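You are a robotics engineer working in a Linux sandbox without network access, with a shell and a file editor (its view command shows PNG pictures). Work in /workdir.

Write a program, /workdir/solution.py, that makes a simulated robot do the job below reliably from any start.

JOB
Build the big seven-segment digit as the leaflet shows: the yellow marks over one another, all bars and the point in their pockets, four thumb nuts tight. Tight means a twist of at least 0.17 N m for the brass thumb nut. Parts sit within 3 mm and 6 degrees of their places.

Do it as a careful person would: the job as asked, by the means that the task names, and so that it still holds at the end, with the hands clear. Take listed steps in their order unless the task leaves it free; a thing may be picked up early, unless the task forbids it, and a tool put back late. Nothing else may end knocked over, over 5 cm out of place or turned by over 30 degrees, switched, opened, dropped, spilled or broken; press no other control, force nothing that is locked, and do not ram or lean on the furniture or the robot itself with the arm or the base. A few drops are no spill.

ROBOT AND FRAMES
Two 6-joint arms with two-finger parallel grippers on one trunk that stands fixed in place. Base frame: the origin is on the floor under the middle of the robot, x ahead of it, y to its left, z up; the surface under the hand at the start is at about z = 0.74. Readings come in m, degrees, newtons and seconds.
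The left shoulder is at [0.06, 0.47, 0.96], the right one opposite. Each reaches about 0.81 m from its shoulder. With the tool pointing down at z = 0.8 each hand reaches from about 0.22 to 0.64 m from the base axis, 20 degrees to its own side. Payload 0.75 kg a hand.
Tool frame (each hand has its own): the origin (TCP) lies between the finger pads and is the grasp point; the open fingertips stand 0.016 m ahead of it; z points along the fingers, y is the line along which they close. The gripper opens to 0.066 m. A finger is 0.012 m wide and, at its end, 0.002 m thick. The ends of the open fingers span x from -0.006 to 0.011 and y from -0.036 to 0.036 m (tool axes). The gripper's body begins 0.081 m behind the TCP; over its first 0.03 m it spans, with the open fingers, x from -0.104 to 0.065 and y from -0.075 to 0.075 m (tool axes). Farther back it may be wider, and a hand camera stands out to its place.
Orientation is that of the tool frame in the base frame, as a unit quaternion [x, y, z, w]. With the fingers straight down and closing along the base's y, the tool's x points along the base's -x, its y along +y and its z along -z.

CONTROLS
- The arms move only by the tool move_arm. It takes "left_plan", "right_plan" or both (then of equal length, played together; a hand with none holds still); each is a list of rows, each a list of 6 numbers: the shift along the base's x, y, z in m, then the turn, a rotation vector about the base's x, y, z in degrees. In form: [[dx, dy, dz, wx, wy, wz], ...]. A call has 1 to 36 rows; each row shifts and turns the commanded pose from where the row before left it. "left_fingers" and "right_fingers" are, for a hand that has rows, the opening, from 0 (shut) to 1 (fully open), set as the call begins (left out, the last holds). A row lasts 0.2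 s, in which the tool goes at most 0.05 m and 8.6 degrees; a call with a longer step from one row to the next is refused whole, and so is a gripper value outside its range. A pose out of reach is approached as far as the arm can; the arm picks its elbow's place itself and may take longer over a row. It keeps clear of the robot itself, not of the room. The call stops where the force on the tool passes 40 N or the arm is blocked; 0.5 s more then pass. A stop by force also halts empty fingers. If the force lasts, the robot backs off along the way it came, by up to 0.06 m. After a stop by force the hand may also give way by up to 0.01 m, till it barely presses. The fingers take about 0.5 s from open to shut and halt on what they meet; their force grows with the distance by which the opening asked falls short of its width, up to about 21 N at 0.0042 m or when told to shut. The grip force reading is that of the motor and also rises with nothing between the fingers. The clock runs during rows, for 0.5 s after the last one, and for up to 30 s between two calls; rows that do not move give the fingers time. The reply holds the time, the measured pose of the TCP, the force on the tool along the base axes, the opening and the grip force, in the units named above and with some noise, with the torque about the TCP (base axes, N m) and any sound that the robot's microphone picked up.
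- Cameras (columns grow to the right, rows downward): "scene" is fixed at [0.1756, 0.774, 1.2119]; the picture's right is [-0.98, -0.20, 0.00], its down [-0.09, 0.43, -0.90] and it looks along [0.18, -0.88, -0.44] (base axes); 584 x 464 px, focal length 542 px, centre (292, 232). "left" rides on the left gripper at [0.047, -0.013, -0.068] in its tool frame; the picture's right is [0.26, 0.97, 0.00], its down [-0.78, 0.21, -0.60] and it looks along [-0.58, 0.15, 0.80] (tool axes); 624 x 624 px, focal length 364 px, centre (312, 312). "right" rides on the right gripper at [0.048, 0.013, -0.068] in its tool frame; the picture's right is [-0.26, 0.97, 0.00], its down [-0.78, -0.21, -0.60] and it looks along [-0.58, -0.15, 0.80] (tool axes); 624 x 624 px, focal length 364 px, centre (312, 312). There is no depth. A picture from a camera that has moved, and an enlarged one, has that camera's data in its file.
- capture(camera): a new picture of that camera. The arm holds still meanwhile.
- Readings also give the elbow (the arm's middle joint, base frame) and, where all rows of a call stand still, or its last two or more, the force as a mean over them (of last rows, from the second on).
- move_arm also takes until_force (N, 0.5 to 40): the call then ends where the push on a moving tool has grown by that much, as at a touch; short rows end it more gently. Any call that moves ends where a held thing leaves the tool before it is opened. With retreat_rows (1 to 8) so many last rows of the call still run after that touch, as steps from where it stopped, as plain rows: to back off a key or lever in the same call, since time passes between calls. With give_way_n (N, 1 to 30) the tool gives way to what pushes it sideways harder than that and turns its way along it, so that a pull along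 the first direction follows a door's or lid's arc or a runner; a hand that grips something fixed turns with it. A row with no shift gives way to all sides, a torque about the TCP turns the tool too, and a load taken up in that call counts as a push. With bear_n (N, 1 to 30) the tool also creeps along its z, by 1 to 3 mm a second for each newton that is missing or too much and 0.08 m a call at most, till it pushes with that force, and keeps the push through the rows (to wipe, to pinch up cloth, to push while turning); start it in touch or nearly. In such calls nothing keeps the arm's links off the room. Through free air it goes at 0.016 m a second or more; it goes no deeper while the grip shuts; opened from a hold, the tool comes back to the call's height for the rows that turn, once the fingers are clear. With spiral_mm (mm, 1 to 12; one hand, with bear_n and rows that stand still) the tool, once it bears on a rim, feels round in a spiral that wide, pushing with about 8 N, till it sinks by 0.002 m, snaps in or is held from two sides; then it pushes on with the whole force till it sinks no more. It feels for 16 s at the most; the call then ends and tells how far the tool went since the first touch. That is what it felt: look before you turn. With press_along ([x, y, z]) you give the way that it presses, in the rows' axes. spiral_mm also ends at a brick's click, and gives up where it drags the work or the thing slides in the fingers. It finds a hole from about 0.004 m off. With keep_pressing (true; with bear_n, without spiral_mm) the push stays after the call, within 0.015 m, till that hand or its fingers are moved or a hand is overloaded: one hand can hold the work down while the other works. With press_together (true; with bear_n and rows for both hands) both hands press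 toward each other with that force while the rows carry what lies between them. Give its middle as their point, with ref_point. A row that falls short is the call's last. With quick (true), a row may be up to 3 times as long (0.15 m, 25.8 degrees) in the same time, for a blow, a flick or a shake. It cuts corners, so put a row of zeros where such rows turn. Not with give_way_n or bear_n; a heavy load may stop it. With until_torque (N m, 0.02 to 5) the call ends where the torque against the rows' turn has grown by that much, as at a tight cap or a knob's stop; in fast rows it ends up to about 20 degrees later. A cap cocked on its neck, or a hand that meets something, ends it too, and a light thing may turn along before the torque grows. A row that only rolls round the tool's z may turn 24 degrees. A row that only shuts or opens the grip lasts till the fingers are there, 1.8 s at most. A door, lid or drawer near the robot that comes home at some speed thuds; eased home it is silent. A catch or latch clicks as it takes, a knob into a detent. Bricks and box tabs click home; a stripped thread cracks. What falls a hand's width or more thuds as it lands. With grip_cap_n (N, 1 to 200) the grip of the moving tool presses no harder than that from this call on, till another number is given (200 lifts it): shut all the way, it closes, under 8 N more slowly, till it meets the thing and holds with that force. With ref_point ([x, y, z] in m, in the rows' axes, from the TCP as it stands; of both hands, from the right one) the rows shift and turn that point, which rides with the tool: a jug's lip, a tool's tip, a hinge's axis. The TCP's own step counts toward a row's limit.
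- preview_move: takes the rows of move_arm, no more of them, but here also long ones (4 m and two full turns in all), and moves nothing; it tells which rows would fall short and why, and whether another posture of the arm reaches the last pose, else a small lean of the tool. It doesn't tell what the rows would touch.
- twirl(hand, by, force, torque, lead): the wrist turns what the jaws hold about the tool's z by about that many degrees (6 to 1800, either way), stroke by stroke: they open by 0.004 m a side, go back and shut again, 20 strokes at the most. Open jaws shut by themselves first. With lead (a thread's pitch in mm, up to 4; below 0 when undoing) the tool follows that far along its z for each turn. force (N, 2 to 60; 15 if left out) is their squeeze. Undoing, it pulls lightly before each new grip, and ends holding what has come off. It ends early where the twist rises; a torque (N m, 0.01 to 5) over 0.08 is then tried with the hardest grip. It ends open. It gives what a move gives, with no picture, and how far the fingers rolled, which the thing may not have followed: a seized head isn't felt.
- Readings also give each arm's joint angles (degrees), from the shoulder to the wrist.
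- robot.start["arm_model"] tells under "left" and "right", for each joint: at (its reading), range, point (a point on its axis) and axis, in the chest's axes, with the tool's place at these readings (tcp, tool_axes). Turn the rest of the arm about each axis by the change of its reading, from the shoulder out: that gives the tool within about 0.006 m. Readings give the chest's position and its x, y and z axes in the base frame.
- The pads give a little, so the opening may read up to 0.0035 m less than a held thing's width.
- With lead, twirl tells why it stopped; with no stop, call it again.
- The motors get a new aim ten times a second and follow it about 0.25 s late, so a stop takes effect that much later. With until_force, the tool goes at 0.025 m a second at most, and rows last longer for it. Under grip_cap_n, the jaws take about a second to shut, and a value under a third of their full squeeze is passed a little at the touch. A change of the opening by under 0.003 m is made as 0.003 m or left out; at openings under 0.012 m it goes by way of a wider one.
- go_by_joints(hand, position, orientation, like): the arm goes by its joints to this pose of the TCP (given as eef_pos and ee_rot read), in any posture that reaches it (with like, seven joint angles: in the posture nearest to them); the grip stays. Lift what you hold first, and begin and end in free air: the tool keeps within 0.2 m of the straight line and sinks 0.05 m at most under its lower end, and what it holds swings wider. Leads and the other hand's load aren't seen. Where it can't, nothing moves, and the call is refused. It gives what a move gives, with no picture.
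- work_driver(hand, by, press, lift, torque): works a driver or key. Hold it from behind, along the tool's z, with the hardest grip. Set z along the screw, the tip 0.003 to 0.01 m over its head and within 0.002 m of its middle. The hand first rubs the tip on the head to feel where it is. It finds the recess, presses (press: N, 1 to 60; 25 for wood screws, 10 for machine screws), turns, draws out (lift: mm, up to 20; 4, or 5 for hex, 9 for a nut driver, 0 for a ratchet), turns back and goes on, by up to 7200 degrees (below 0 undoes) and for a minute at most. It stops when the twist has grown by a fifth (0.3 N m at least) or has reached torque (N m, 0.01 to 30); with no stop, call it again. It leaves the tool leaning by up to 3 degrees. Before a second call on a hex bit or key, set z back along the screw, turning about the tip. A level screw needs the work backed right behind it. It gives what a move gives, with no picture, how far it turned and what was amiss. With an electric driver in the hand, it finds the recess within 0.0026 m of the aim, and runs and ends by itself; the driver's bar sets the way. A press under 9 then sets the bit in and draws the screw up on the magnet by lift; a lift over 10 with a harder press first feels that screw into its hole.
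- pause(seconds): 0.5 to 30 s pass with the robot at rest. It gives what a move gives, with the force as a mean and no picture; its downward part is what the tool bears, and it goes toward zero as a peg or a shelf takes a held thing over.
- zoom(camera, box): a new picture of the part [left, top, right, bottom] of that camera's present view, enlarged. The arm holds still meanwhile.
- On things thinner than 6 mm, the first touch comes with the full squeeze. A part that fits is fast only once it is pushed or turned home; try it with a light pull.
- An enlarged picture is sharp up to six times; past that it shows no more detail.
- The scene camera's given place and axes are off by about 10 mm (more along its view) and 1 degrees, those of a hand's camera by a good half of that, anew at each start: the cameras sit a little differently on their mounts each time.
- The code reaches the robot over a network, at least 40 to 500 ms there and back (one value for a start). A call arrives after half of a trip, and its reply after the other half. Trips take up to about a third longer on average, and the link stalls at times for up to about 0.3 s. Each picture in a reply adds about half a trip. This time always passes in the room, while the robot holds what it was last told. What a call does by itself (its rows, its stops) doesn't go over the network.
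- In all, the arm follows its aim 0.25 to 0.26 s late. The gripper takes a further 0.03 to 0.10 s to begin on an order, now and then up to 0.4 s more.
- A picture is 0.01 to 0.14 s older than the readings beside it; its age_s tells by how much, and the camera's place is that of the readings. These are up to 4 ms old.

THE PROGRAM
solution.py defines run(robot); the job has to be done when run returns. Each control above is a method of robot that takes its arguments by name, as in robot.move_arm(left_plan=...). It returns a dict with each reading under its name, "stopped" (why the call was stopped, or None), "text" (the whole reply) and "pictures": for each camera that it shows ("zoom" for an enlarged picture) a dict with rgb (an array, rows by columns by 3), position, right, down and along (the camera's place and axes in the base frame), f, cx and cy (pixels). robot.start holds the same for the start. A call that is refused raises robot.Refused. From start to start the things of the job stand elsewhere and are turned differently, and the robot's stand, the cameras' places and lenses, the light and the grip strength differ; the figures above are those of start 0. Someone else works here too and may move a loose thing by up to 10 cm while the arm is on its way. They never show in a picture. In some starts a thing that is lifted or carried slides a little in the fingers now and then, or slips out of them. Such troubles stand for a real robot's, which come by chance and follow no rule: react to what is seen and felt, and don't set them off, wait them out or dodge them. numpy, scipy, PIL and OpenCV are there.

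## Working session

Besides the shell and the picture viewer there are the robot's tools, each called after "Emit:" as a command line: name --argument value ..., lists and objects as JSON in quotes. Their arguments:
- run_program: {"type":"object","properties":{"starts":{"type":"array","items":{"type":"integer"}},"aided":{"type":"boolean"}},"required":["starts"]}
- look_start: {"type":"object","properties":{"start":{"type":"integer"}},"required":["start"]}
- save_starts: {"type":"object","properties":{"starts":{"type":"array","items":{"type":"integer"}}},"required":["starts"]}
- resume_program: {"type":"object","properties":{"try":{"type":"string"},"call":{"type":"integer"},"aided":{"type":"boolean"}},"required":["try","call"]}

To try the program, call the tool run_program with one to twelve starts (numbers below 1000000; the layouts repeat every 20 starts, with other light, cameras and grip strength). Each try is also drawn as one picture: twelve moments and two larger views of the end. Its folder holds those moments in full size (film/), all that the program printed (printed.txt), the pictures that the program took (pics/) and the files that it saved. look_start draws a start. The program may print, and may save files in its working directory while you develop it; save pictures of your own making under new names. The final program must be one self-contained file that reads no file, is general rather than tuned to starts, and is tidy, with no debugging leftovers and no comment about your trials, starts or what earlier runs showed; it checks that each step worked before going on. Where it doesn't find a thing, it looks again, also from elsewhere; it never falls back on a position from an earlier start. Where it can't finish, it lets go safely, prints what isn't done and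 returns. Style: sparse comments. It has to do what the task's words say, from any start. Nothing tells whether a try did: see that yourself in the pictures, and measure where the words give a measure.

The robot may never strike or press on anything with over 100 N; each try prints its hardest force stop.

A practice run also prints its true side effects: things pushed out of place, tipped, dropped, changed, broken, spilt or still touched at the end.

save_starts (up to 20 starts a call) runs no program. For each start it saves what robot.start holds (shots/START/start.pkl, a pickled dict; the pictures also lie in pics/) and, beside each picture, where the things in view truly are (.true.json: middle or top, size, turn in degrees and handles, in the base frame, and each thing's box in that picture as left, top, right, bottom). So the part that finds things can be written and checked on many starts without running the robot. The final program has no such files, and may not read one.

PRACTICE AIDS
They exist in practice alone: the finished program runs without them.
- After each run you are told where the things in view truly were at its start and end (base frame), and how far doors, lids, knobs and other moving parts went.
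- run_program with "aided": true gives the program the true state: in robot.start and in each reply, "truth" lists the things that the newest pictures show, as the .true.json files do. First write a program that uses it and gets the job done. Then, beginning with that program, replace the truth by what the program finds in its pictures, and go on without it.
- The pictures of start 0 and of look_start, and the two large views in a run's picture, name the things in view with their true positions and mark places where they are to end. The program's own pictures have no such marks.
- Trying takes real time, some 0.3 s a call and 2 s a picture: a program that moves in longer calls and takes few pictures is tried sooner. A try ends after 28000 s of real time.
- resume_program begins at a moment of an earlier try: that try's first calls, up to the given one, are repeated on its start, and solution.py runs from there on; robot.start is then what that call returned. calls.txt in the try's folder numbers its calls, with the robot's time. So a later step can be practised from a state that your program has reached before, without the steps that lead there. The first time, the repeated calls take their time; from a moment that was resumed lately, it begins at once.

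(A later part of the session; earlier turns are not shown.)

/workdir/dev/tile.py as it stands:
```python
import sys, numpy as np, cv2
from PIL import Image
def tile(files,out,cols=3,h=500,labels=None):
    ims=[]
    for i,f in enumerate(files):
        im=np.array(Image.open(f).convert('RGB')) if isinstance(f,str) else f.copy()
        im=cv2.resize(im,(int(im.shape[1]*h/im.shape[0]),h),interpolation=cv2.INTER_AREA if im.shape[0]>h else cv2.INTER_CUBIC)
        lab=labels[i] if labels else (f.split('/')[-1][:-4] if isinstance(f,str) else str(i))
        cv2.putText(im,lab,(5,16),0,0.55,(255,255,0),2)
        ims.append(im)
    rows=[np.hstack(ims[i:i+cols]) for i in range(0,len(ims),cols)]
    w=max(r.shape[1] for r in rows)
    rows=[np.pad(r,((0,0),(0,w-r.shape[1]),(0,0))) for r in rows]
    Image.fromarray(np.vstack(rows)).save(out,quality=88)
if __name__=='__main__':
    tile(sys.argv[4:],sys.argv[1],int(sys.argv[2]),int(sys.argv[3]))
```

Emit:
run_program --starts '[800,801,802,804,805,806,807,808,809,811,815,817]'

```text
start 800: the program ran to its end; ended at 2888 s after 1570 calls; force stops 0; side effects: none; picture: runs/047_start800/film.png
truly, at the start (base frame, m): green lamp board middle [0.385, 0.075, 0.765], turned -90.0 degrees; black reflector middle [0.385, -0.235, 0.759], turned -90.0 degrees; red decimal point middle [0.452, -0.435, 0.76], turned 37.0 degrees; red segment bar middle [0.295, -0.345, 0.76], turned -90.0 degrees; red segment bar middle [0.295, -0.42, 0.76], turned -90.0 degrees; red segment bar middle [0.347, -0.345, 0.76], turned -90.0 degrees; red segment bar middle [0.347, -0.42, 0.76], turned -90.0 degrees; red segment bar middle [0.399, -0.345, 0.76], turned -90.0 degrees; red segment bar middle [0.399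, -0.42, 0.76], turned -90.0 degrees; red segment bar middle [0.451, -0.345, 0.76], turned -90.0 degrees; white spacer middle [0.385, 0.21, 0.759], turned -107.0 degrees; white spacer middle [0.445, 0.201, 0.759], turned 56.0 degrees; white spacer middle [0.338, 0.251, 0.759], turned -104.0 degrees; white spacer middle [0.269, 0.297, 0.759], turned -108.0 degrees; brass thumb nut middle [0.293, 0.231, 0.756], turned 104.0 degrees; brass thumb nut middle [0.31, 0.321, 0.747], turned -73.0 degrees
truly, at the end (base frame, m): green lamp board middle [0.387, -0.078, 0.789], turned -91.0 degrees; black reflector middle [0.386, -0.078, 0.793], turned -91.0 degrees; red decimal point middle [0.33, -0.125, 0.794], turned -145.0 degrees; red segment bar middle [0.415, -0.051, 0.794], turned 179.0 degrees; red segment bar middle [0.358, -0.106, 0.794], turned 179.0 degrees; red segment bar middle [0.331, -0.077, 0.794], turned -91.0 degrees; red segment bar middle [0.359, -0.05, 0.794], turned 179.0 degrees; red segment bar middle [0.386, -0.079, 0.794], turned -91.0 degrees; red segment bar middle [0.414, -0.107, 0.794], turned 179.0 degrees; red segment bar middle [0.442, -0.08, 0.794], turned -91.0 degrees; brass thumb nut middle [0.531, -0.083, 0.753], turned 167.0 degrees; brass thumb nut middle [0.296, -0.029, 0.811], turned -86.0 degrees; brass thumb nut middle [0.477, -0.129, 0.811], turned 43.0 degrees; brass thumb nut middle [0.48, -0.033, 0.811], turned 136.0 degrees
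A nut is down after 6.5 turns of the fingers, with a twist of up to 0.39 N m.
A nut is down after 6.7 turns of the fingers, with a twist of up to 0.41 N m.
A nut is down after 6.5 turns of the fingers, with a twist of up to 0.42 N m.
Stopped: the nut is not where it was
Not done: the four tight nuts

start 801: the program ran to its end; ended at 2348 s after 1267 calls; force stops 0; side effects: none; picture: runs/047_start801/film.png
truly, at the start (base frame, m): green lamp board middle [0.385, 0.175, 0.765], turned -90.0 degrees; black reflector middle [0.385, -0.135, 0.759], turned -90.0 degrees; red decimal point middle [0.482, -0.258, 0.76], turned -120.0 degrees; red segment bar middle [0.295, -0.245, 0.76], turned -90.0 degrees; red segment bar middle [0.298, -0.305, 0.76], turned -175.0 degrees; red segment bar middle [0.481, -0.322, 0.76], turned 130.0 degrees; red segment bar middle [0.347, -0.32, 0.76], turned -90.0 degrees; red segment bar middle [0.399, -0.245, 0.76], turned -90.0 degrees; red segment bar middle [0.413, -0.309, 0.76], turned -6.0 degrees; red segment bar middle [0.451, -0.245, 0.76], turned -90.0 degrees; white spacer middle [0.301, 0.27, 0.759], turned 46.0 degrees; white spacer middle [0.322, 0.422, 0.747], turned 164.0 degrees; white spacer middle [0.352, 0.418, 0.75], turned 82.0 degrees; white spacer middle [0.469, 0.282, 0.759], turned 90.0 degrees; brass thumb nut middle [0.301, 0.35, 0.756], turned 90.0 degrees; brass thumb nut middle [0.344, 0.289, 0.756], turned -95.0 degrees
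truly, at the end (base frame, m): green lamp board middle [0.39, 0.021, 0.789], turned -89.0 degrees; black reflector middle [0.389, 0.02, 0.793], turned -89.0 degrees; red decimal point middle [0.333, -0.029, 0.794], turned 156.0 degrees; red segment bar middle [0.333, 0.02, 0.794], turned -89.0 degrees; red segment bar middle [0.361, 0.048, 0.794], turned 1.0 degrees; red segment bar middle [0.361, -0.008, 0.794], turned 1.0 degrees; red segment bar middle [0.417, -0.007, 0.794], turned -179.0 degrees; red segment bar middle [0.389, 0.02, 0.794], turned -89.0 degrees; red segment bar middle [0.417, 0.048, 0.794], turned -179.0 degrees; red segment bar middle [0.445, 0.021, 0.794], turned -89.0 degrees; brass thumb nut middle [0.482, -0.026, 0.811], turned -177.0 degrees; brass thumb nut middle [0.481, 0.07, 0.811], turned 107.0 degrees; brass thumb nut middle [0.297, 0.067, 0.811], turned 130.0 degrees; brass thumb nut middle [0.298, -0.029, 0.811], turned -99.0 degrees
A nut is down after 6.4 turns of the fingers, with a twist of up to 0.45 N m.
A nut is down after 6.5 turns of the fingers, with a twist of up to 0.44 N m.
A nut is down after 6.4 turns of the fingers, with a twist of up to 0.41 N m.
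A nut is down after 6.4 turns of the fingers, with a twist of up to 0.43 N m.
The digit is built and its four nuts are tight.

start 802: the program ran to its end; ended at 2550 s after 1236 calls; force stops 0; side effects: none; picture: runs/047_start802/film.png
truly, at the start (base frame, m): green lamp board middle [0.385, 0.075, 0.765], turned -90.0 degrees; black reflector middle [0.385, -0.235, 0.759], turned -90.0 degrees; red decimal point middle [0.478, -0.373, 0.76], turned 87.0 degrees; red segment bar middle [0.295, -0.345, 0.76], turned -90.0 degrees; red segment bar middle [0.295, -0.42, 0.76], turned -90.0 degrees; red segment bar middle [0.347, -0.345, 0.76], turned -90.0 degrees; red segment bar middle [0.347, -0.42, 0.76], turned -90.0 degrees; red segment bar middle [0.399, -0.345, 0.76], turned -90.0 degrees; red segment bar middle [0.482, -0.431, 0.76], turned -140.0 degrees; red segment bar middle [0.451, -0.345, 0.76], turned -90.0 degrees; white spacer middle [0.341, 0.25, 0.759], turned 137.0 degrees; white spacer middle [0.374, 0.169, 0.759], turned 19.0 degrees; white spacer middle [0.342, 0.203, 0.759], turned -98.0 degrees; white spacer middle [0.476, 0.317, 0.747], turned -177.0 degrees; brass thumb nut middle [0.281, 0.242, 0.756], turned -95.0 degrees; brass thumb nut middle [0.354, 0.308, 0.752], turned 155.0 degrees
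truly, at the end (base frame, m): green lamp board middle [0.385, -0.078, 0.789], turned -91.0 degrees; black reflector middle [0.384, -0.078, 0.793], turned -91.0 degrees; red decimal point middle [0.327, -0.125, 0.794], turned -63.0 degrees; red segment bar middle [0.412, -0.051, 0.794], turned 179.0 degrees; red segment bar middle [0.356, -0.05, 0.794], turned 179.0 degrees; red segment bar middle [0.328, -0.078, 0.794], turned -91.0 degrees; red segment bar middle [0.411, -0.107, 0.794], turned 179.0 degrees; red segment bar middle [0.384, -0.078, 0.794], turned -91.0 degrees; red segment bar middle [0.355, -0.106, 0.794], turned 179.0 degrees; red segment bar middle [0.44, -0.079, 0.794], turned -91.0 degrees; white spacer middle [0.293, -0.028, 0.771], turned -88.0 degrees; white spacer middle [0.478, -0.031, 0.771], turned 64.0 degrees; brass thumb nut middle [0.293, -0.028, 0.811], turned 93.0 degrees; brass thumb nut middle [0.292, -0.124, 0.811], turned -70.0 degrees; brass thumb nut middle [0.476, -0.127, 0.811], turned 149.0 degrees; brass thumb nut middle [0.477, -0.031, 0.811], turned -25.0 degrees
A nut is down after 6.3 turns of the fingers, with a twist of up to 0.49 N m.
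A nut is down after 7.1 turns of the fingers, with a twist of up to 0.43 N m.
A nut is down after 6.5 turns of the fingers, with a twist of up to 0.48 N m.
A nut is down after 6.4 turns of the fingers, with a twist of up to 0.43 N m.
The digit is built and its four nuts are tight.

start 804: the program ran to its end; ended at 3525 s after 1417 calls; force stops 0; side effects: none; picture: runs/047_start804/film.png
truly, at the start (base frame, m): green lamp board middle [0.404, 0.122, 0.764], turned 92.0 degrees; black reflector middle [0.485, -0.185, 0.759], turned -90.0 degrees; red decimal point middle [0.551, -0.37, 0.76], turned 90.0 degrees; red segment bar middle [0.395, -0.295, 0.76], turned -90.0 degrees; red segment bar middle [0.395, -0.37, 0.76], turned -90.0 degrees; red segment bar middle [0.447, -0.295, 0.76], turned -90.0 degrees; red segment bar middle [0.449, -0.384, 0.76], turned 127.0 degrees; red segment bar middle [0.499, -0.295, 0.76], turned -90.0 degrees; red segment bar middle [0.499, -0.37, 0.76], turned -90.0 degrees; red segment bar middle [0.55, -0.326, 0.76], turned -179.0 degrees; white spacer middle [0.401, 0.232, 0.759], turned 90.0 degrees; white spacer middle [0.456, 0.374, 0.75], turned 0.0 degrees; white spacer middle [0.517, 0.37, 0.747], turned 180.0 degrees; white spacer middle [0.569, 0.232, 0.759], turned 90.0 degrees; brass thumb nut middle [0.407, 0.349, 0.756], turned 136.0 degrees; brass thumb nut middle [0.514, 0.311, 0.756], turned -29.0 degrees
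truly, at the end (base frame, m): green lamp board middle [0.485, -0.032, 0.789], turned -91.0 degrees; black reflector middle [0.485, -0.032, 0.793], turned -91.0 degrees; red decimal point middle [0.428, -0.079, 0.794], turned 27.0 degrees; red segment bar middle [0.429, -0.031, 0.794], turned -91.0 degrees; red segment bar middle [0.458, -0.004, 0.794], turned 179.0 degrees; red segment bar middle [0.485, -0.032, 0.794], turned -91.0 degrees; red segment bar middle [0.456, -0.06, 0.794], turned -1.0 degrees; red segment bar middle [0.541, -0.033, 0.794], turned -91.0 degrees; red segment bar middle [0.513, -0.005, 0.794], turned -1.0 degrees; red segment bar middle [0.512, -0.061, 0.794], turned -1.0 degrees; brass thumb nut middle [0.392, -0.078, 0.811], turned -31.0 degrees; brass thumb nut middle [0.394, 0.018, 0.811], turned -27.0 degrees; brass thumb nut middle [0.578, 0.014, 0.811], turned 136.0 degrees; brass thumb nut middle [0.576, -0.082, 0.811], turned -61.0 degrees
A nut is down after 7.7 turns of the fingers, with a twist of up to 0.42 N m.
A nut is down after 6.8 turns of the fingers, with a twist of up to 0.38 N m.
A nut is down after 6.5 turns of the fingers, with a twist of up to 0.39 N m.
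A nut is down after 6.5 turns of the fingers, with a twist of up to 0.36 N m.
The digit is built and its four nuts are tight.

start 805: the program ran to its end; ended at 2610 s after 1354 calls; force stops 0; side effects: none; picture: runs/047_start805/film.png
truly, at the start (base frame, m): green lamp board middle [0.435, 0.025, 0.765], turned -90.0 degrees; black reflector middle [0.435, -0.285, 0.759], turned -90.0 degrees; red decimal point middle [0.531, -0.414, 0.76], turned 67.0 degrees; red segment bar middle [0.345, -0.395, 0.76], turned -90.0 degrees; red segment bar middle [0.344, -0.486, 0.76], turned -115.0 degrees; red segment bar middle [0.397, -0.395, 0.76], turned -90.0 degrees; red segment bar middle [0.397, -0.47, 0.76], turned -90.0 degrees; red segment bar middle [0.449, -0.395, 0.76], turned -90.0 degrees; red segment bar middle [0.449, -0.47, 0.76], turned -90.0 degrees; red segment bar middle [0.501, -0.395, 0.76], turned -90.0 degrees; white spacer middle [0.356, 0.237, 0.759], turned 28.0 degrees; white spacer middle [0.451, 0.248, 0.759], turned 108.0 degrees; white spacer middle [0.437, 0.111, 0.759], turned -24.0 degrees; white spacer middle [0.326, 0.269, 0.747], turned -13.0 degrees; brass thumb nut middle [0.351, 0.152, 0.756], turned -128.0 degrees; brass thumb nut middle [0.475, 0.15, 0.756], turned -170.0 degrees
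truly, at the end (base frame, m): green lamp board middle [0.435, -0.131, 0.789], turned -91.0 degrees; black reflector middle [0.435, -0.131, 0.793], turned -91.0 degrees; red decimal point middle [0.379, -0.179, 0.794], turned 141.0 degrees; red segment bar middle [0.463, -0.103, 0.794], turned 179.0 degrees; red segment bar middle [0.407, -0.159, 0.794], turned 179.0 degrees; red segment bar middle [0.379, -0.13, 0.794], turned -91.0 degrees; red segment bar middle [0.408, -0.103, 0.794], turned 179.0 degrees; red segment bar middle [0.435, -0.131, 0.794], turned -91.0 degrees; red segment bar middle [0.463, -0.159, 0.794], turned 179.0 degrees; red segment bar middle [0.491, -0.132, 0.794], turned -91.0 degrees; brass thumb nut middle [0.528, -0.084, 0.811], turned -164.0 degrees; brass thumb nut middle [0.342, -0.178, 0.811], turned -114.0 degrees; brass thumb nut middle [0.344, -0.082, 0.811], turned -153.0 degrees; brass thumb nut middle [0.526, -0.18, 0.811], turned -28.0 degrees; digit base middle [0.435, -0.131, 0.783], turned -91.0 degrees; digit kit board middle [0.437, -0.129, 0.748], turned -90.0 degrees
A nut is down after 6.4 turns of the fingers, with a twist of up to 0.58 N m.
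A nut is down after 6.5 turns of the fingers, with a twist of up to 0.50 N m.
A nut is down after 6.4 turns of the fingers, with a twist of up to 0.52 N m.
A nut is down after 6.4 turns of the fingers, with a twist of up to 0.50 N m.
The digit is built and its four nuts are tight.

start 806: the program ran to its end; ended at 3354 s after 1386 calls; force stops 0; side effects: none; picture: runs/047_start806/film.png
truly, at the start (base frame, m): green lamp board middle [0.485, 0.125, 0.765], turned -90.0 degrees; black reflector middle [0.485, -0.185, 0.759], turned -90.0 degrees; red decimal point middle [0.57, -0.296, 0.76], turned -34.0 degrees; red segment bar middle [0.395, -0.295, 0.76], turned -90.0 degrees; red segment bar middle [0.395, -0.37, 0.76], turned -90.0 degrees; red segment bar middle [0.447, -0.295, 0.76], turned -90.0 degrees; red segment bar middle [0.455, -0.363, 0.76], turned -81.0 degrees; red segment bar middle [0.499, -0.295, 0.76], turned -90.0 degrees; red segment bar middle [0.575, -0.389, 0.76], turned -126.0 degrees; red segment bar middle [0.549, -0.341, 0.76], turned 174.0 degrees; white spacer middle [0.513, 0.337, 0.759], turned -18.0 degrees; white spacer middle [0.529, 0.209, 0.759], turned 9.0 degrees; white spacer middle [0.536, 0.26, 0.759], turned 46.0 degrees; white spacer middle [0.561, 0.227, 0.759], turned -22.0 degrees; brass thumb nut middle [0.423, 0.298, 0.756], turned -14.0 degrees; brass thumb nut middle [0.436, 0.374, 0.747], turned -2.0 degrees
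truly, at the end (base frame, m): green lamp board middle [0.492, -0.03, 0.789], turned -90.0 degrees; black reflector middle [0.493, -0.029, 0.793], turned -90.0 degrees; red decimal point middle [0.437, -0.076, 0.794], turned -34.0 degrees; red segment bar middle [0.437, -0.029, 0.794], turned 90.0 degrees; red segment bar middle [0.465, -0.001, 0.794], turned 180.0 degrees; red segment bar middle [0.493, -0.029, 0.794], turned -90.0 degrees; red segment bar middle [0.521, -0.001, 0.794], turned 180.0 degrees; red segment bar middle [0.548, -0.03, 0.794], turned -90.0 degrees; red segment bar middle [0.465, -0.057, 0.794], turned 180.0 degrees; red segment bar middle [0.52, -0.057, 0.794], turned 180.0 degrees; white spacer middle [0.585, 0.018, 0.771], turned 21.0 degrees; white spacer middle [0.401, 0.02, 0.771], turned 178.0 degrees; brass thumb nut middle [0.584, -0.078, 0.811], turned -49.0 degrees; brass thumb nut middle [0.4, -0.077, 0.811], turned 168.0 degrees; brass thumb nut middle [0.401, 0.019, 0.811], turned -113.0 degrees; brass thumb nut middle [0.585, 0.018, 0.811], turned 97.0 degrees
A nut is down after 6.4 turns of the fingers, with a twist of up to 0.33 N m.
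A nut is down after 6.8 turns of the fingers, with a twist of up to 0.37 N m.
A nut is down after 6.5 turns of the fingers, with a twist of up to 0.37 N m.
A nut is down after 6.4 turns of the fingers, with a twist of up to 0.39 N m.
The digit is built and its four nuts are tight.

start 807: the program ran to its end; ended at 2545 s after 1199 calls; force stops 0; side effects: none; picture: runs/047_start807/film.png
truly, at the start (base frame, m): green lamp board middle [0.435, 0.125, 0.765], turned -90.0 degrees; black reflector middle [0.435, -0.185, 0.759], turned -90.0 degrees; red segment bar middle [0.345, -0.295, 0.76], turned -90.0 degrees; red segment bar middle [0.35, -0.352, 0.76], turned -179.0 degrees; red segment bar middle [0.397, -0.295, 0.76], turned -90.0 degrees; red segment bar middle [0.397, -0.37, 0.76], turned -90.0 degrees; red segment bar middle [0.449, -0.295, 0.76], turned -90.0 degrees; red segment bar middle [0.449, -0.37, 0.76], turned -90.0 degrees; red segment bar middle [0.501, -0.295, 0.76], turned -90.0 degrees; white spacer middle [0.354, 0.371, 0.75], turned 94.0 degrees; white spacer middle [0.425, 0.37, 0.747], turned 2.0 degrees; white spacer middle [0.385, 0.295, 0.759], turned -102.0 degrees; white spacer middle [0.516, 0.261, 0.759], turned -82.0 degrees; brass thumb nut middle [0.389, 0.216, 0.756], turned 5.0 degrees; brass thumb nut middle [0.502, 0.358, 0.751], turned 146.0 degrees; brass thumb nut middle [0.337, 0.235, 0.756], turned 64.0 degrees
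truly, at the end (base frame, m): green lamp board middle [0.438, -0.031, 0.789], turned -91.0 degrees; black reflector middle [0.437, -0.032, 0.793], turned -92.0 degrees; red decimal point middle [0.38, -0.078, 0.794], turned -55.0 degrees; red segment bar middle [0.466, -0.005, 0.794], turned 179.0 degrees; red segment bar middle [0.41, -0.003, 0.794], turned -2.0 degrees; red segment bar middle [0.382, -0.03, 0.794], turned -92.0 degrees; red segment bar middle [0.408, -0.059, 0.794], turned 178.0 degrees; red segment bar middle [0.437, -0.032, 0.794], turned -92.0 degrees; red segment bar middle [0.464, -0.06, 0.794], turned 178.0 degrees; red segment bar middle [0.493, -0.033, 0.794], turned -92.0 degrees; white spacer middle [0.347, 0.019, 0.771], turned -103.0 degrees; white spacer middle [0.531, 0.013, 0.771], turned -36.0 degrees; brass thumb nut middle [0.528, -0.082, 0.811], turned 131.0 degrees; brass thumb nut middle [0.344, -0.077, 0.811], turned 9.0 degrees; brass thumb nut middle [0.347, 0.019, 0.811], turned 115.0 degrees; brass thumb nut middle [0.531, 0.014, 0.811], turned 3.0 degrees
A nut is down after 6.7 turns of the fingers, with a twist of up to 0.48 N m.
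A nut is down after 6.6 turns of the fingers, with a twist of up to 0.35 N m.
A nut is down after 6.5 turns of the fingers, with a twist of up to 0.44 N m.
A nut is down after 6.5 turns of the fingers, with a twist of up to 0.40 N m.
The digit is built and its four nuts are tight.

start 808: the program ran to its end; ended at 2293 s after 1154 calls; force stops 0; side effects: none; picture: runs/047_start808/film.png
truly, at the start (base frame, m): green lamp board middle [0.385, 0.125, 0.765], turned -90.0 degrees; black reflector middle [0.385, -0.185, 0.759], turned -90.0 degrees; red decimal point middle [0.469, -0.359, 0.76], turned 144.0 degrees; red segment bar middle [0.286, -0.301, 0.76], turned -146.0 degrees; red segment bar middle [0.295, -0.37, 0.76], turned -90.0 degrees; red segment bar middle [0.347, -0.295, 0.76], turned -90.0 degrees; red segment bar middle [0.347, -0.37, 0.76], turned -90.0 degrees; red segment bar middle [0.385, -0.314, 0.76], turned -71.0 degrees; red segment bar middle [0.408, -0.38, 0.76], turned 17.0 degrees; red segment bar middle [0.451, -0.295, 0.76], turned -90.0 degrees; white spacer middle [0.421, 0.229, 0.759], turned 106.0 degrees; white spacer middle [0.288, 0.209, 0.759], turned -179.0 degrees; white spacer middle [0.329, 0.248, 0.759], turned -91.0 degrees; white spacer middle [0.462, 0.342, 0.759], turned -82.0 degrees; brass thumb nut middle [0.415, 0.374, 0.747], turned -113.0 degrees; brass thumb nut middle [0.369, 0.267, 0.756], turned 39.0 degrees
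truly, at the end (base frame, m): green lamp board middle [0.388, -0.033, 0.789], turned -93.0 degrees; black reflector middle [0.388, -0.033, 0.793], turned -93.0 degrees; red segment bar middle [0.361, -0.004, 0.794], turned 177.0 degrees; red segment bar middle [0.388, -0.033, 0.794], turned -93.0 degrees; red segment bar middle [0.415, -0.062, 0.794], turned 177.0 degrees; red segment bar middle [0.417, -0.006, 0.794], turned 177.0 degrees; red segment bar middle [0.359, -0.06, 0.794], turned 177.0 degrees; red segment bar middle [0.444, -0.036, 0.794], turned -93.0 degrees; white spacer middle [0.478, -0.086, 0.771], turned -48.0 degrees; brass thumb nut middle [0.299, 0.019, 0.811], turned -118.0 degrees; brass thumb nut middle [0.478, -0.086, 0.811], turned -114.0 degrees; brass thumb nut middle [0.294, -0.077, 0.811], turned 175.0 degrees; brass thumb nut middle [0.482, 0.01, 0.811], turned 131.0 degrees
A nut is down after 6.5 turns of the fingers, with a twist of up to 0.43 N m.
A nut is down after 6.4 turns of the fingers, with a twist of up to 0.45 N m.
A nut is down after 6.4 turns of the fingers, with a twist of up to 0.39 N m.
A nut is down after 6.5 turns of the fingers, with a twist of up to 0.42 N m.
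The digit is built and its four nuts are tight.

start 809: the program ran to its end; ended at 2959 s after 1231 calls; force stops 0; side effects: none; picture: runs/047_start809/film.png
truly, at the start (base frame, m): green lamp board middle [0.435, 0.125, 0.765], turned -90.0 degrees; black reflector middle [0.435, -0.185, 0.759], turned -90.0 degrees; red decimal point middle [0.534, -0.388, 0.76], turned -64.0 degrees; red segment bar middle [0.345, -0.295, 0.76], turned -90.0 degrees; red segment bar middle [0.345, -0.37, 0.76], turned -90.0 degrees; red segment bar middle [0.397, -0.295, 0.76], turned -90.0 degrees; red segment bar middle [0.397, -0.37, 0.76], turned -90.0 degrees; red segment bar middle [0.449, -0.295, 0.76], turned -90.0 degrees; red segment bar middle [0.449, -0.37, 0.76], turned -90.0 degrees; red segment bar middle [0.501, -0.295, 0.76], turned -90.0 degrees; white spacer middle [0.366, 0.368, 0.747], turned 166.0 degrees; white spacer middle [0.45, 0.319, 0.759], turned -109.0 degrees; white spacer middle [0.395, 0.303, 0.759], turned -154.0 degrees; white spacer middle [0.519, 0.232, 0.759], turned 90.0 degrees; brass thumb nut middle [0.451, 0.271, 0.756], turned 36.0 degrees; brass thumb nut middle [0.347, 0.248, 0.756], turned -71.0 degrees
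truly, at the end (base frame, m): green lamp board middle [0.438, -0.028, 0.789], turned -90.0 degrees; black reflector middle [0.437, -0.028, 0.793], turned -90.0 degrees; red decimal point middle [0.381, -0.076, 0.794], turned -64.0 degrees; red segment bar middle [0.466, 0.0, 0.794], turned 180.0 degrees; red segment bar middle [0.409, -0.056, 0.794], turned -180.0 degrees; red segment bar middle [0.382, -0.028, 0.794], turned -90.0 degrees; red segment bar middle [0.41, 0.001, 0.794], turned -180.0 degrees; red segment bar middle [0.438, -0.028, 0.794], turned -90.0 degrees; red segment bar middle [0.465, -0.056, 0.794], turned -180.0 degrees; red segment bar middle [0.494, -0.027, 0.794], turned -90.0 degrees; white spacer middle [0.346, 0.02, 0.771], turned -155.0 degrees; white spacer middle [0.53, 0.02, 0.771], turned 121.0 degrees; brass thumb nut middle [0.53, 0.02, 0.811], turned -47.0 degrees; brass thumb nut middle [0.53, -0.076, 0.811], turned 175.0 degrees; brass thumb nut middle [0.346, 0.02, 0.811], turned 154.0 degrees; brass thumb nut middle [0.346, -0.076, 0.811], turned -61.0 degrees
A nut is down after 6.6 turns of the fingers, with a twist of up to 0.38 N m.
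A nut is down after 6.5 turns of the fingers, with a twist of up to 0.41 N m.
A nut is down after 6.5 turns of the fingers, with a twist of up to 0.47 N m.
A nut is down after 6.4 turns of the fingers, with a twist of up to 0.44 N m.
The digit is built and its four nuts are tight.

start 811: the program ran to its end; ended at 2876 s after 1243 calls; force stops 0; side effects: none; picture: runs/047_start811/film.png
truly, at the start (base frame, m): green lamp board middle [0.435, 0.175, 0.765], turned -90.0 degrees; black reflector middle [0.435, -0.135, 0.759], turned -90.0 degrees; red decimal point middle [0.485, -0.241, 0.76], turned 119.0 degrees; red segment bar middle [0.345, -0.245, 0.76], turned -90.0 degrees; red segment bar middle [0.345, -0.32, 0.76], turned -90.0 degrees; red segment bar middle [0.397, -0.245, 0.76], turned -90.0 degrees; red segment bar middle [0.39, -0.335, 0.76], turned 1.0 degrees; red segment bar middle [0.449, -0.245, 0.76], turned -90.0 degrees; red segment bar middle [0.449, -0.32, 0.76], turned -90.0 degrees; red segment bar middle [0.534, -0.254, 0.76], turned -145.0 degrees; white spacer middle [0.498, 0.396, 0.759], turned 91.0 degrees; white spacer middle [0.393, 0.409, 0.75], turned -162.0 degrees; white spacer middle [0.519, 0.282, 0.759], turned 90.0 degrees; brass thumb nut middle [0.342, 0.408, 0.751], turned -59.0 degrees; brass thumb nut middle [0.4, 0.291, 0.756], turned -7.0 degrees; brass thumb nut middle [0.342, 0.314, 0.756], turned 36.0 degrees
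truly, at the end (base frame, m): green lamp board middle [0.438, 0.018, 0.789], turned -92.0 degrees; black reflector middle [0.437, 0.018, 0.793], turned -92.0 degrees; red decimal point middle [0.38, -0.029, 0.794], turned 164.0 degrees; red segment bar middle [0.381, 0.019, 0.794], turned -92.0 degrees; red segment bar middle [0.41, 0.046, 0.794], turned -2.0 degrees; red segment bar middle [0.437, 0.018, 0.794], turned -92.0 degrees; red segment bar middle [0.408, -0.009, 0.794], turned 178.0 degrees; red segment bar middle [0.493, 0.016, 0.794], turned -92.0 degrees; red segment bar middle [0.464, -0.011, 0.794], turned -2.0 degrees; red segment bar middle [0.466, 0.045, 0.794], turned -2.0 degrees; white spacer middle [0.528, -0.033, 0.771], turned -44.0 degrees; brass thumb nut middle [0.344, -0.028, 0.811], turned 41.0 degrees; brass thumb nut middle [0.531, 0.063, 0.811], turned 161.0 degrees; brass thumb nut middle [0.347, 0.068, 0.811], turned -4.0 degrees; brass thumb nut middle [0.528, -0.033, 0.811], turned 75.0 degrees
A nut is down after 6.6 turns of the fingers, with a twist of up to 0.44 N m.
A nut is down after 6.5 turns of the fingers, with a twist of up to 0.49 N m.
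A nut is down after 6.5 turns of the fingers, with a twist of up to 0.48 N m.
A nut is down after 6.5 turns of the fingers, with a twist of up to 0.43 N m.
The digit is built and its four nuts are tight.

start 815: the program ran to its end; ended at 2976 s after 1367 calls; force stops 0; side effects: none; picture: runs/047_start815/film.png
truly, at the start (base frame, m): green lamp board middle [0.485, 0.075, 0.765], turned -90.0 degrees; black reflector middle [0.453, -0.225, 0.759], turned 85.0 degrees; red decimal point middle [0.57, -0.421, 0.76], turned -55.0 degrees; red segment bar middle [0.395, -0.345, 0.76], turned -90.0 degrees; red segment bar middle [0.395, -0.42, 0.76], turned -90.0 degrees; red segment bar middle [0.447, -0.345, 0.76], turned -90.0 degrees; red segment bar middle [0.447, -0.42, 0.76], turned -90.0 degrees; red segment bar middle [0.48, -0.346, 0.76], turned -78.0 degrees; red segment bar middle [0.499, -0.42, 0.76], turned -90.0 degrees; red segment bar middle [0.551, -0.345, 0.76], turned -90.0 degrees; white spacer middle [0.542, 0.31, 0.75], turned 2.0 degrees; white spacer middle [0.42, 0.16, 0.759], turned 118.0 degrees; white spacer middle [0.492, 0.321, 0.75], turned 52.0 degrees; white spacer middle [0.583, 0.162, 0.759], turned 20.0 degrees; brass thumb nut middle [0.39, 0.265, 0.756], turned -127.0 degrees; brass thumb nut middle [0.468, 0.224, 0.756], turned -68.0 degrees
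truly, at the end (base frame, m): green lamp board middle [0.492, -0.078, 0.789], turned -90.0 degrees; black reflector middle [0.491, -0.079, 0.793], turned -90.0 degrees; red decimal point middle [0.436, -0.127, 0.794], turned 108.0 degrees; red segment bar middle [0.464, -0.106, 0.794], turned -180.0 degrees; red segment bar middle [0.436, -0.078, 0.794], turned -90.0 degrees; red segment bar middle [0.492, -0.078, 0.794], turned 90.0 degrees; red segment bar middle [0.52, -0.106, 0.794], turned -180.0 degrees; red segment bar middle [0.548, -0.078, 0.794], turned -90.0 degrees; white spacer middle [0.4, -0.127, 0.771], turned -8.0 degrees; white spacer middle [0.584, -0.126, 0.771], turned 176.0 degrees; brass thumb nut middle [0.584, -0.126, 0.811], turned -65.0 degrees; brass thumb nut middle [0.584, -0.03, 0.811], turned -30.0 degrees; brass thumb nut middle [0.4, -0.127, 0.811], turned -169.0 degrees
A nut is down after 6.3 turns of the fingers, with a twist of up to 0.48 N m.
A nut is down after 6.3 turns of the fingers, with a twist of up to 0.41 N m.
A nut is down after 6.5 turns of the fingers, with a twist of up to 0.49 N m.
A nut is down after 6.4 turns of the fingers, with a twist of up to 0.44 N m.
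The digit is built and its four nuts are tight.

start 817: the program ran to its end; ended at 2781 s after 1334 calls; force stops 0; side effects: none; picture: runs/047_start817/film.png
truly, at the start (base frame, m): green lamp board middle [0.448, 0.13, 0.765], turned 92.0 degrees; black reflector middle [0.485, -0.185, 0.759], turned -90.0 degrees; red decimal point middle [0.578, -0.374, 0.76], turned -155.0 degrees; red segment bar middle [0.395, -0.295, 0.76], turned -90.0 degrees; red segment bar middle [0.395, -0.37, 0.76], turned -90.0 degrees; red segment bar middle [0.447, -0.295, 0.76], turned -90.0 degrees; red segment bar middle [0.447, -0.37, 0.76], turned -90.0 degrees; red segment bar middle [0.573, -0.285, 0.76], turned -90.0 degrees; red segment bar middle [0.499, -0.37, 0.76], turned -90.0 degrees; red segment bar middle [0.533, -0.296, 0.76], turned -75.0 degrees; white spacer middle [0.389, 0.224, 0.759], turned -98.0 degrees; white spacer middle [0.443, 0.218, 0.759], turned 127.0 degrees; white spacer middle [0.531, 0.259, 0.759], turned 63.0 degrees; white spacer middle [0.569, 0.232, 0.759], turned 90.0 degrees; brass thumb nut middle [0.388, 0.265, 0.756], turned 39.0 degrees; brass thumb nut middle [0.467, 0.328, 0.756], turned -159.0 degrees
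truly, at the end (base frame, m): green lamp board middle [0.489, -0.034, 0.789], turned -92.0 degrees; black reflector middle [0.488, -0.034, 0.793], turned -92.0 degrees; red decimal point middle [0.431, -0.08, 0.794], turned -155.0 degrees; red segment bar middle [0.433, -0.032, 0.794], turned -92.0 degrees; red segment bar middle [0.459, -0.061, 0.794], turned 178.0 degrees; red segment bar middle [0.488, -0.034, 0.794], turned -92.0 degrees; red segment bar middle [0.461, -0.005, 0.794], turned -2.0 degrees; red segment bar middle [0.544, -0.036, 0.794], turned -92.0 degrees; red segment bar middle [0.515, -0.063, 0.794], turned -2.0 degrees; red segment bar middle [0.517, -0.007, 0.794], turned 178.0 degrees; brass thumb nut middle [0.579, -0.085, 0.811], turned 114.0 degrees; brass thumb nut middle [0.399, 0.018, 0.811], turned 78.0 degrees; brass thumb nut middle [0.583, 0.011, 0.811], turned -97.0 degrees; brass thumb nut middle [0.395, -0.078, 0.811], turned 166.0 degrees
A nut is down after 6.4 turns of the fingers, with a twist of up to 0.48 N m.
A nut is down after 6.5 turns of the fingers, with a twist of up to 0.48 N m.
A nut is down after 6.5 turns of the fingers, with a twist of up to 0.44 N m.
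A nut is down after 6.4 turns of the fingers, with a twist of up to 0.42 N m.
The digit is built and its four nuts are tight.
```

```bash
cd /workdir && cmp solution.py solution_v7.py && echo "solution.py == v7"; cat dev/ends.py dev/seq.py; cd dev && python3 ends.py 047
```

```text
solution.py == v7
import sys,glob,os,json,numpy as np
from PIL import Image
from tile import tile
ims=[];labs=[]
for d in sorted(glob.glob('/workdir/runs/'+sys.argv[1]+'_*')):
    F=sorted(glob.glob(d+'/pics/*.png'),key=lambda f:int(os.path.basename(f).split('_')[0]))[-5:]
    f=max(F,key=lambda f:json.load(open(f[:-4]+'.json'))['position'][2])
    im=np.array(Image.open(f).convert('RGB'))[0:420,50:574]
    ims.append(im); labs.append(d[-3:]+' '+os.path.basename(f)[:4]+'/'+os.path.basename(F[-1])[:4])
tile(ims,'/workdir/view/a.jpg',4,330,labs)
# seq.py RUN from to cols h [step]: tiles a try's pictures by number
import sys,glob,os
sys.path.insert(0,'/workdir/dev'); from tile import tile
P=sorted(glob.glob(f'/workdir/runs/{sys.argv[1]}/pics/*.png'),key=lambda p:int(os.path.basename(p).split('_')[0]))
P=[p for p in P if int(sys.argv[2])<=int(os.path.basename(p).split('_')[0])<=int(sys.argv[3])][::int(sys.argv[6]) if len(sys.argv)>6 else 1]
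print(' '.join(os.path.basename(p)[:-4] for p in P))
if len(sys.argv)>4: tile(P,'/workdir/view/a.jpg',int(sys.argv[4]),int(sys.argv[5]))
```

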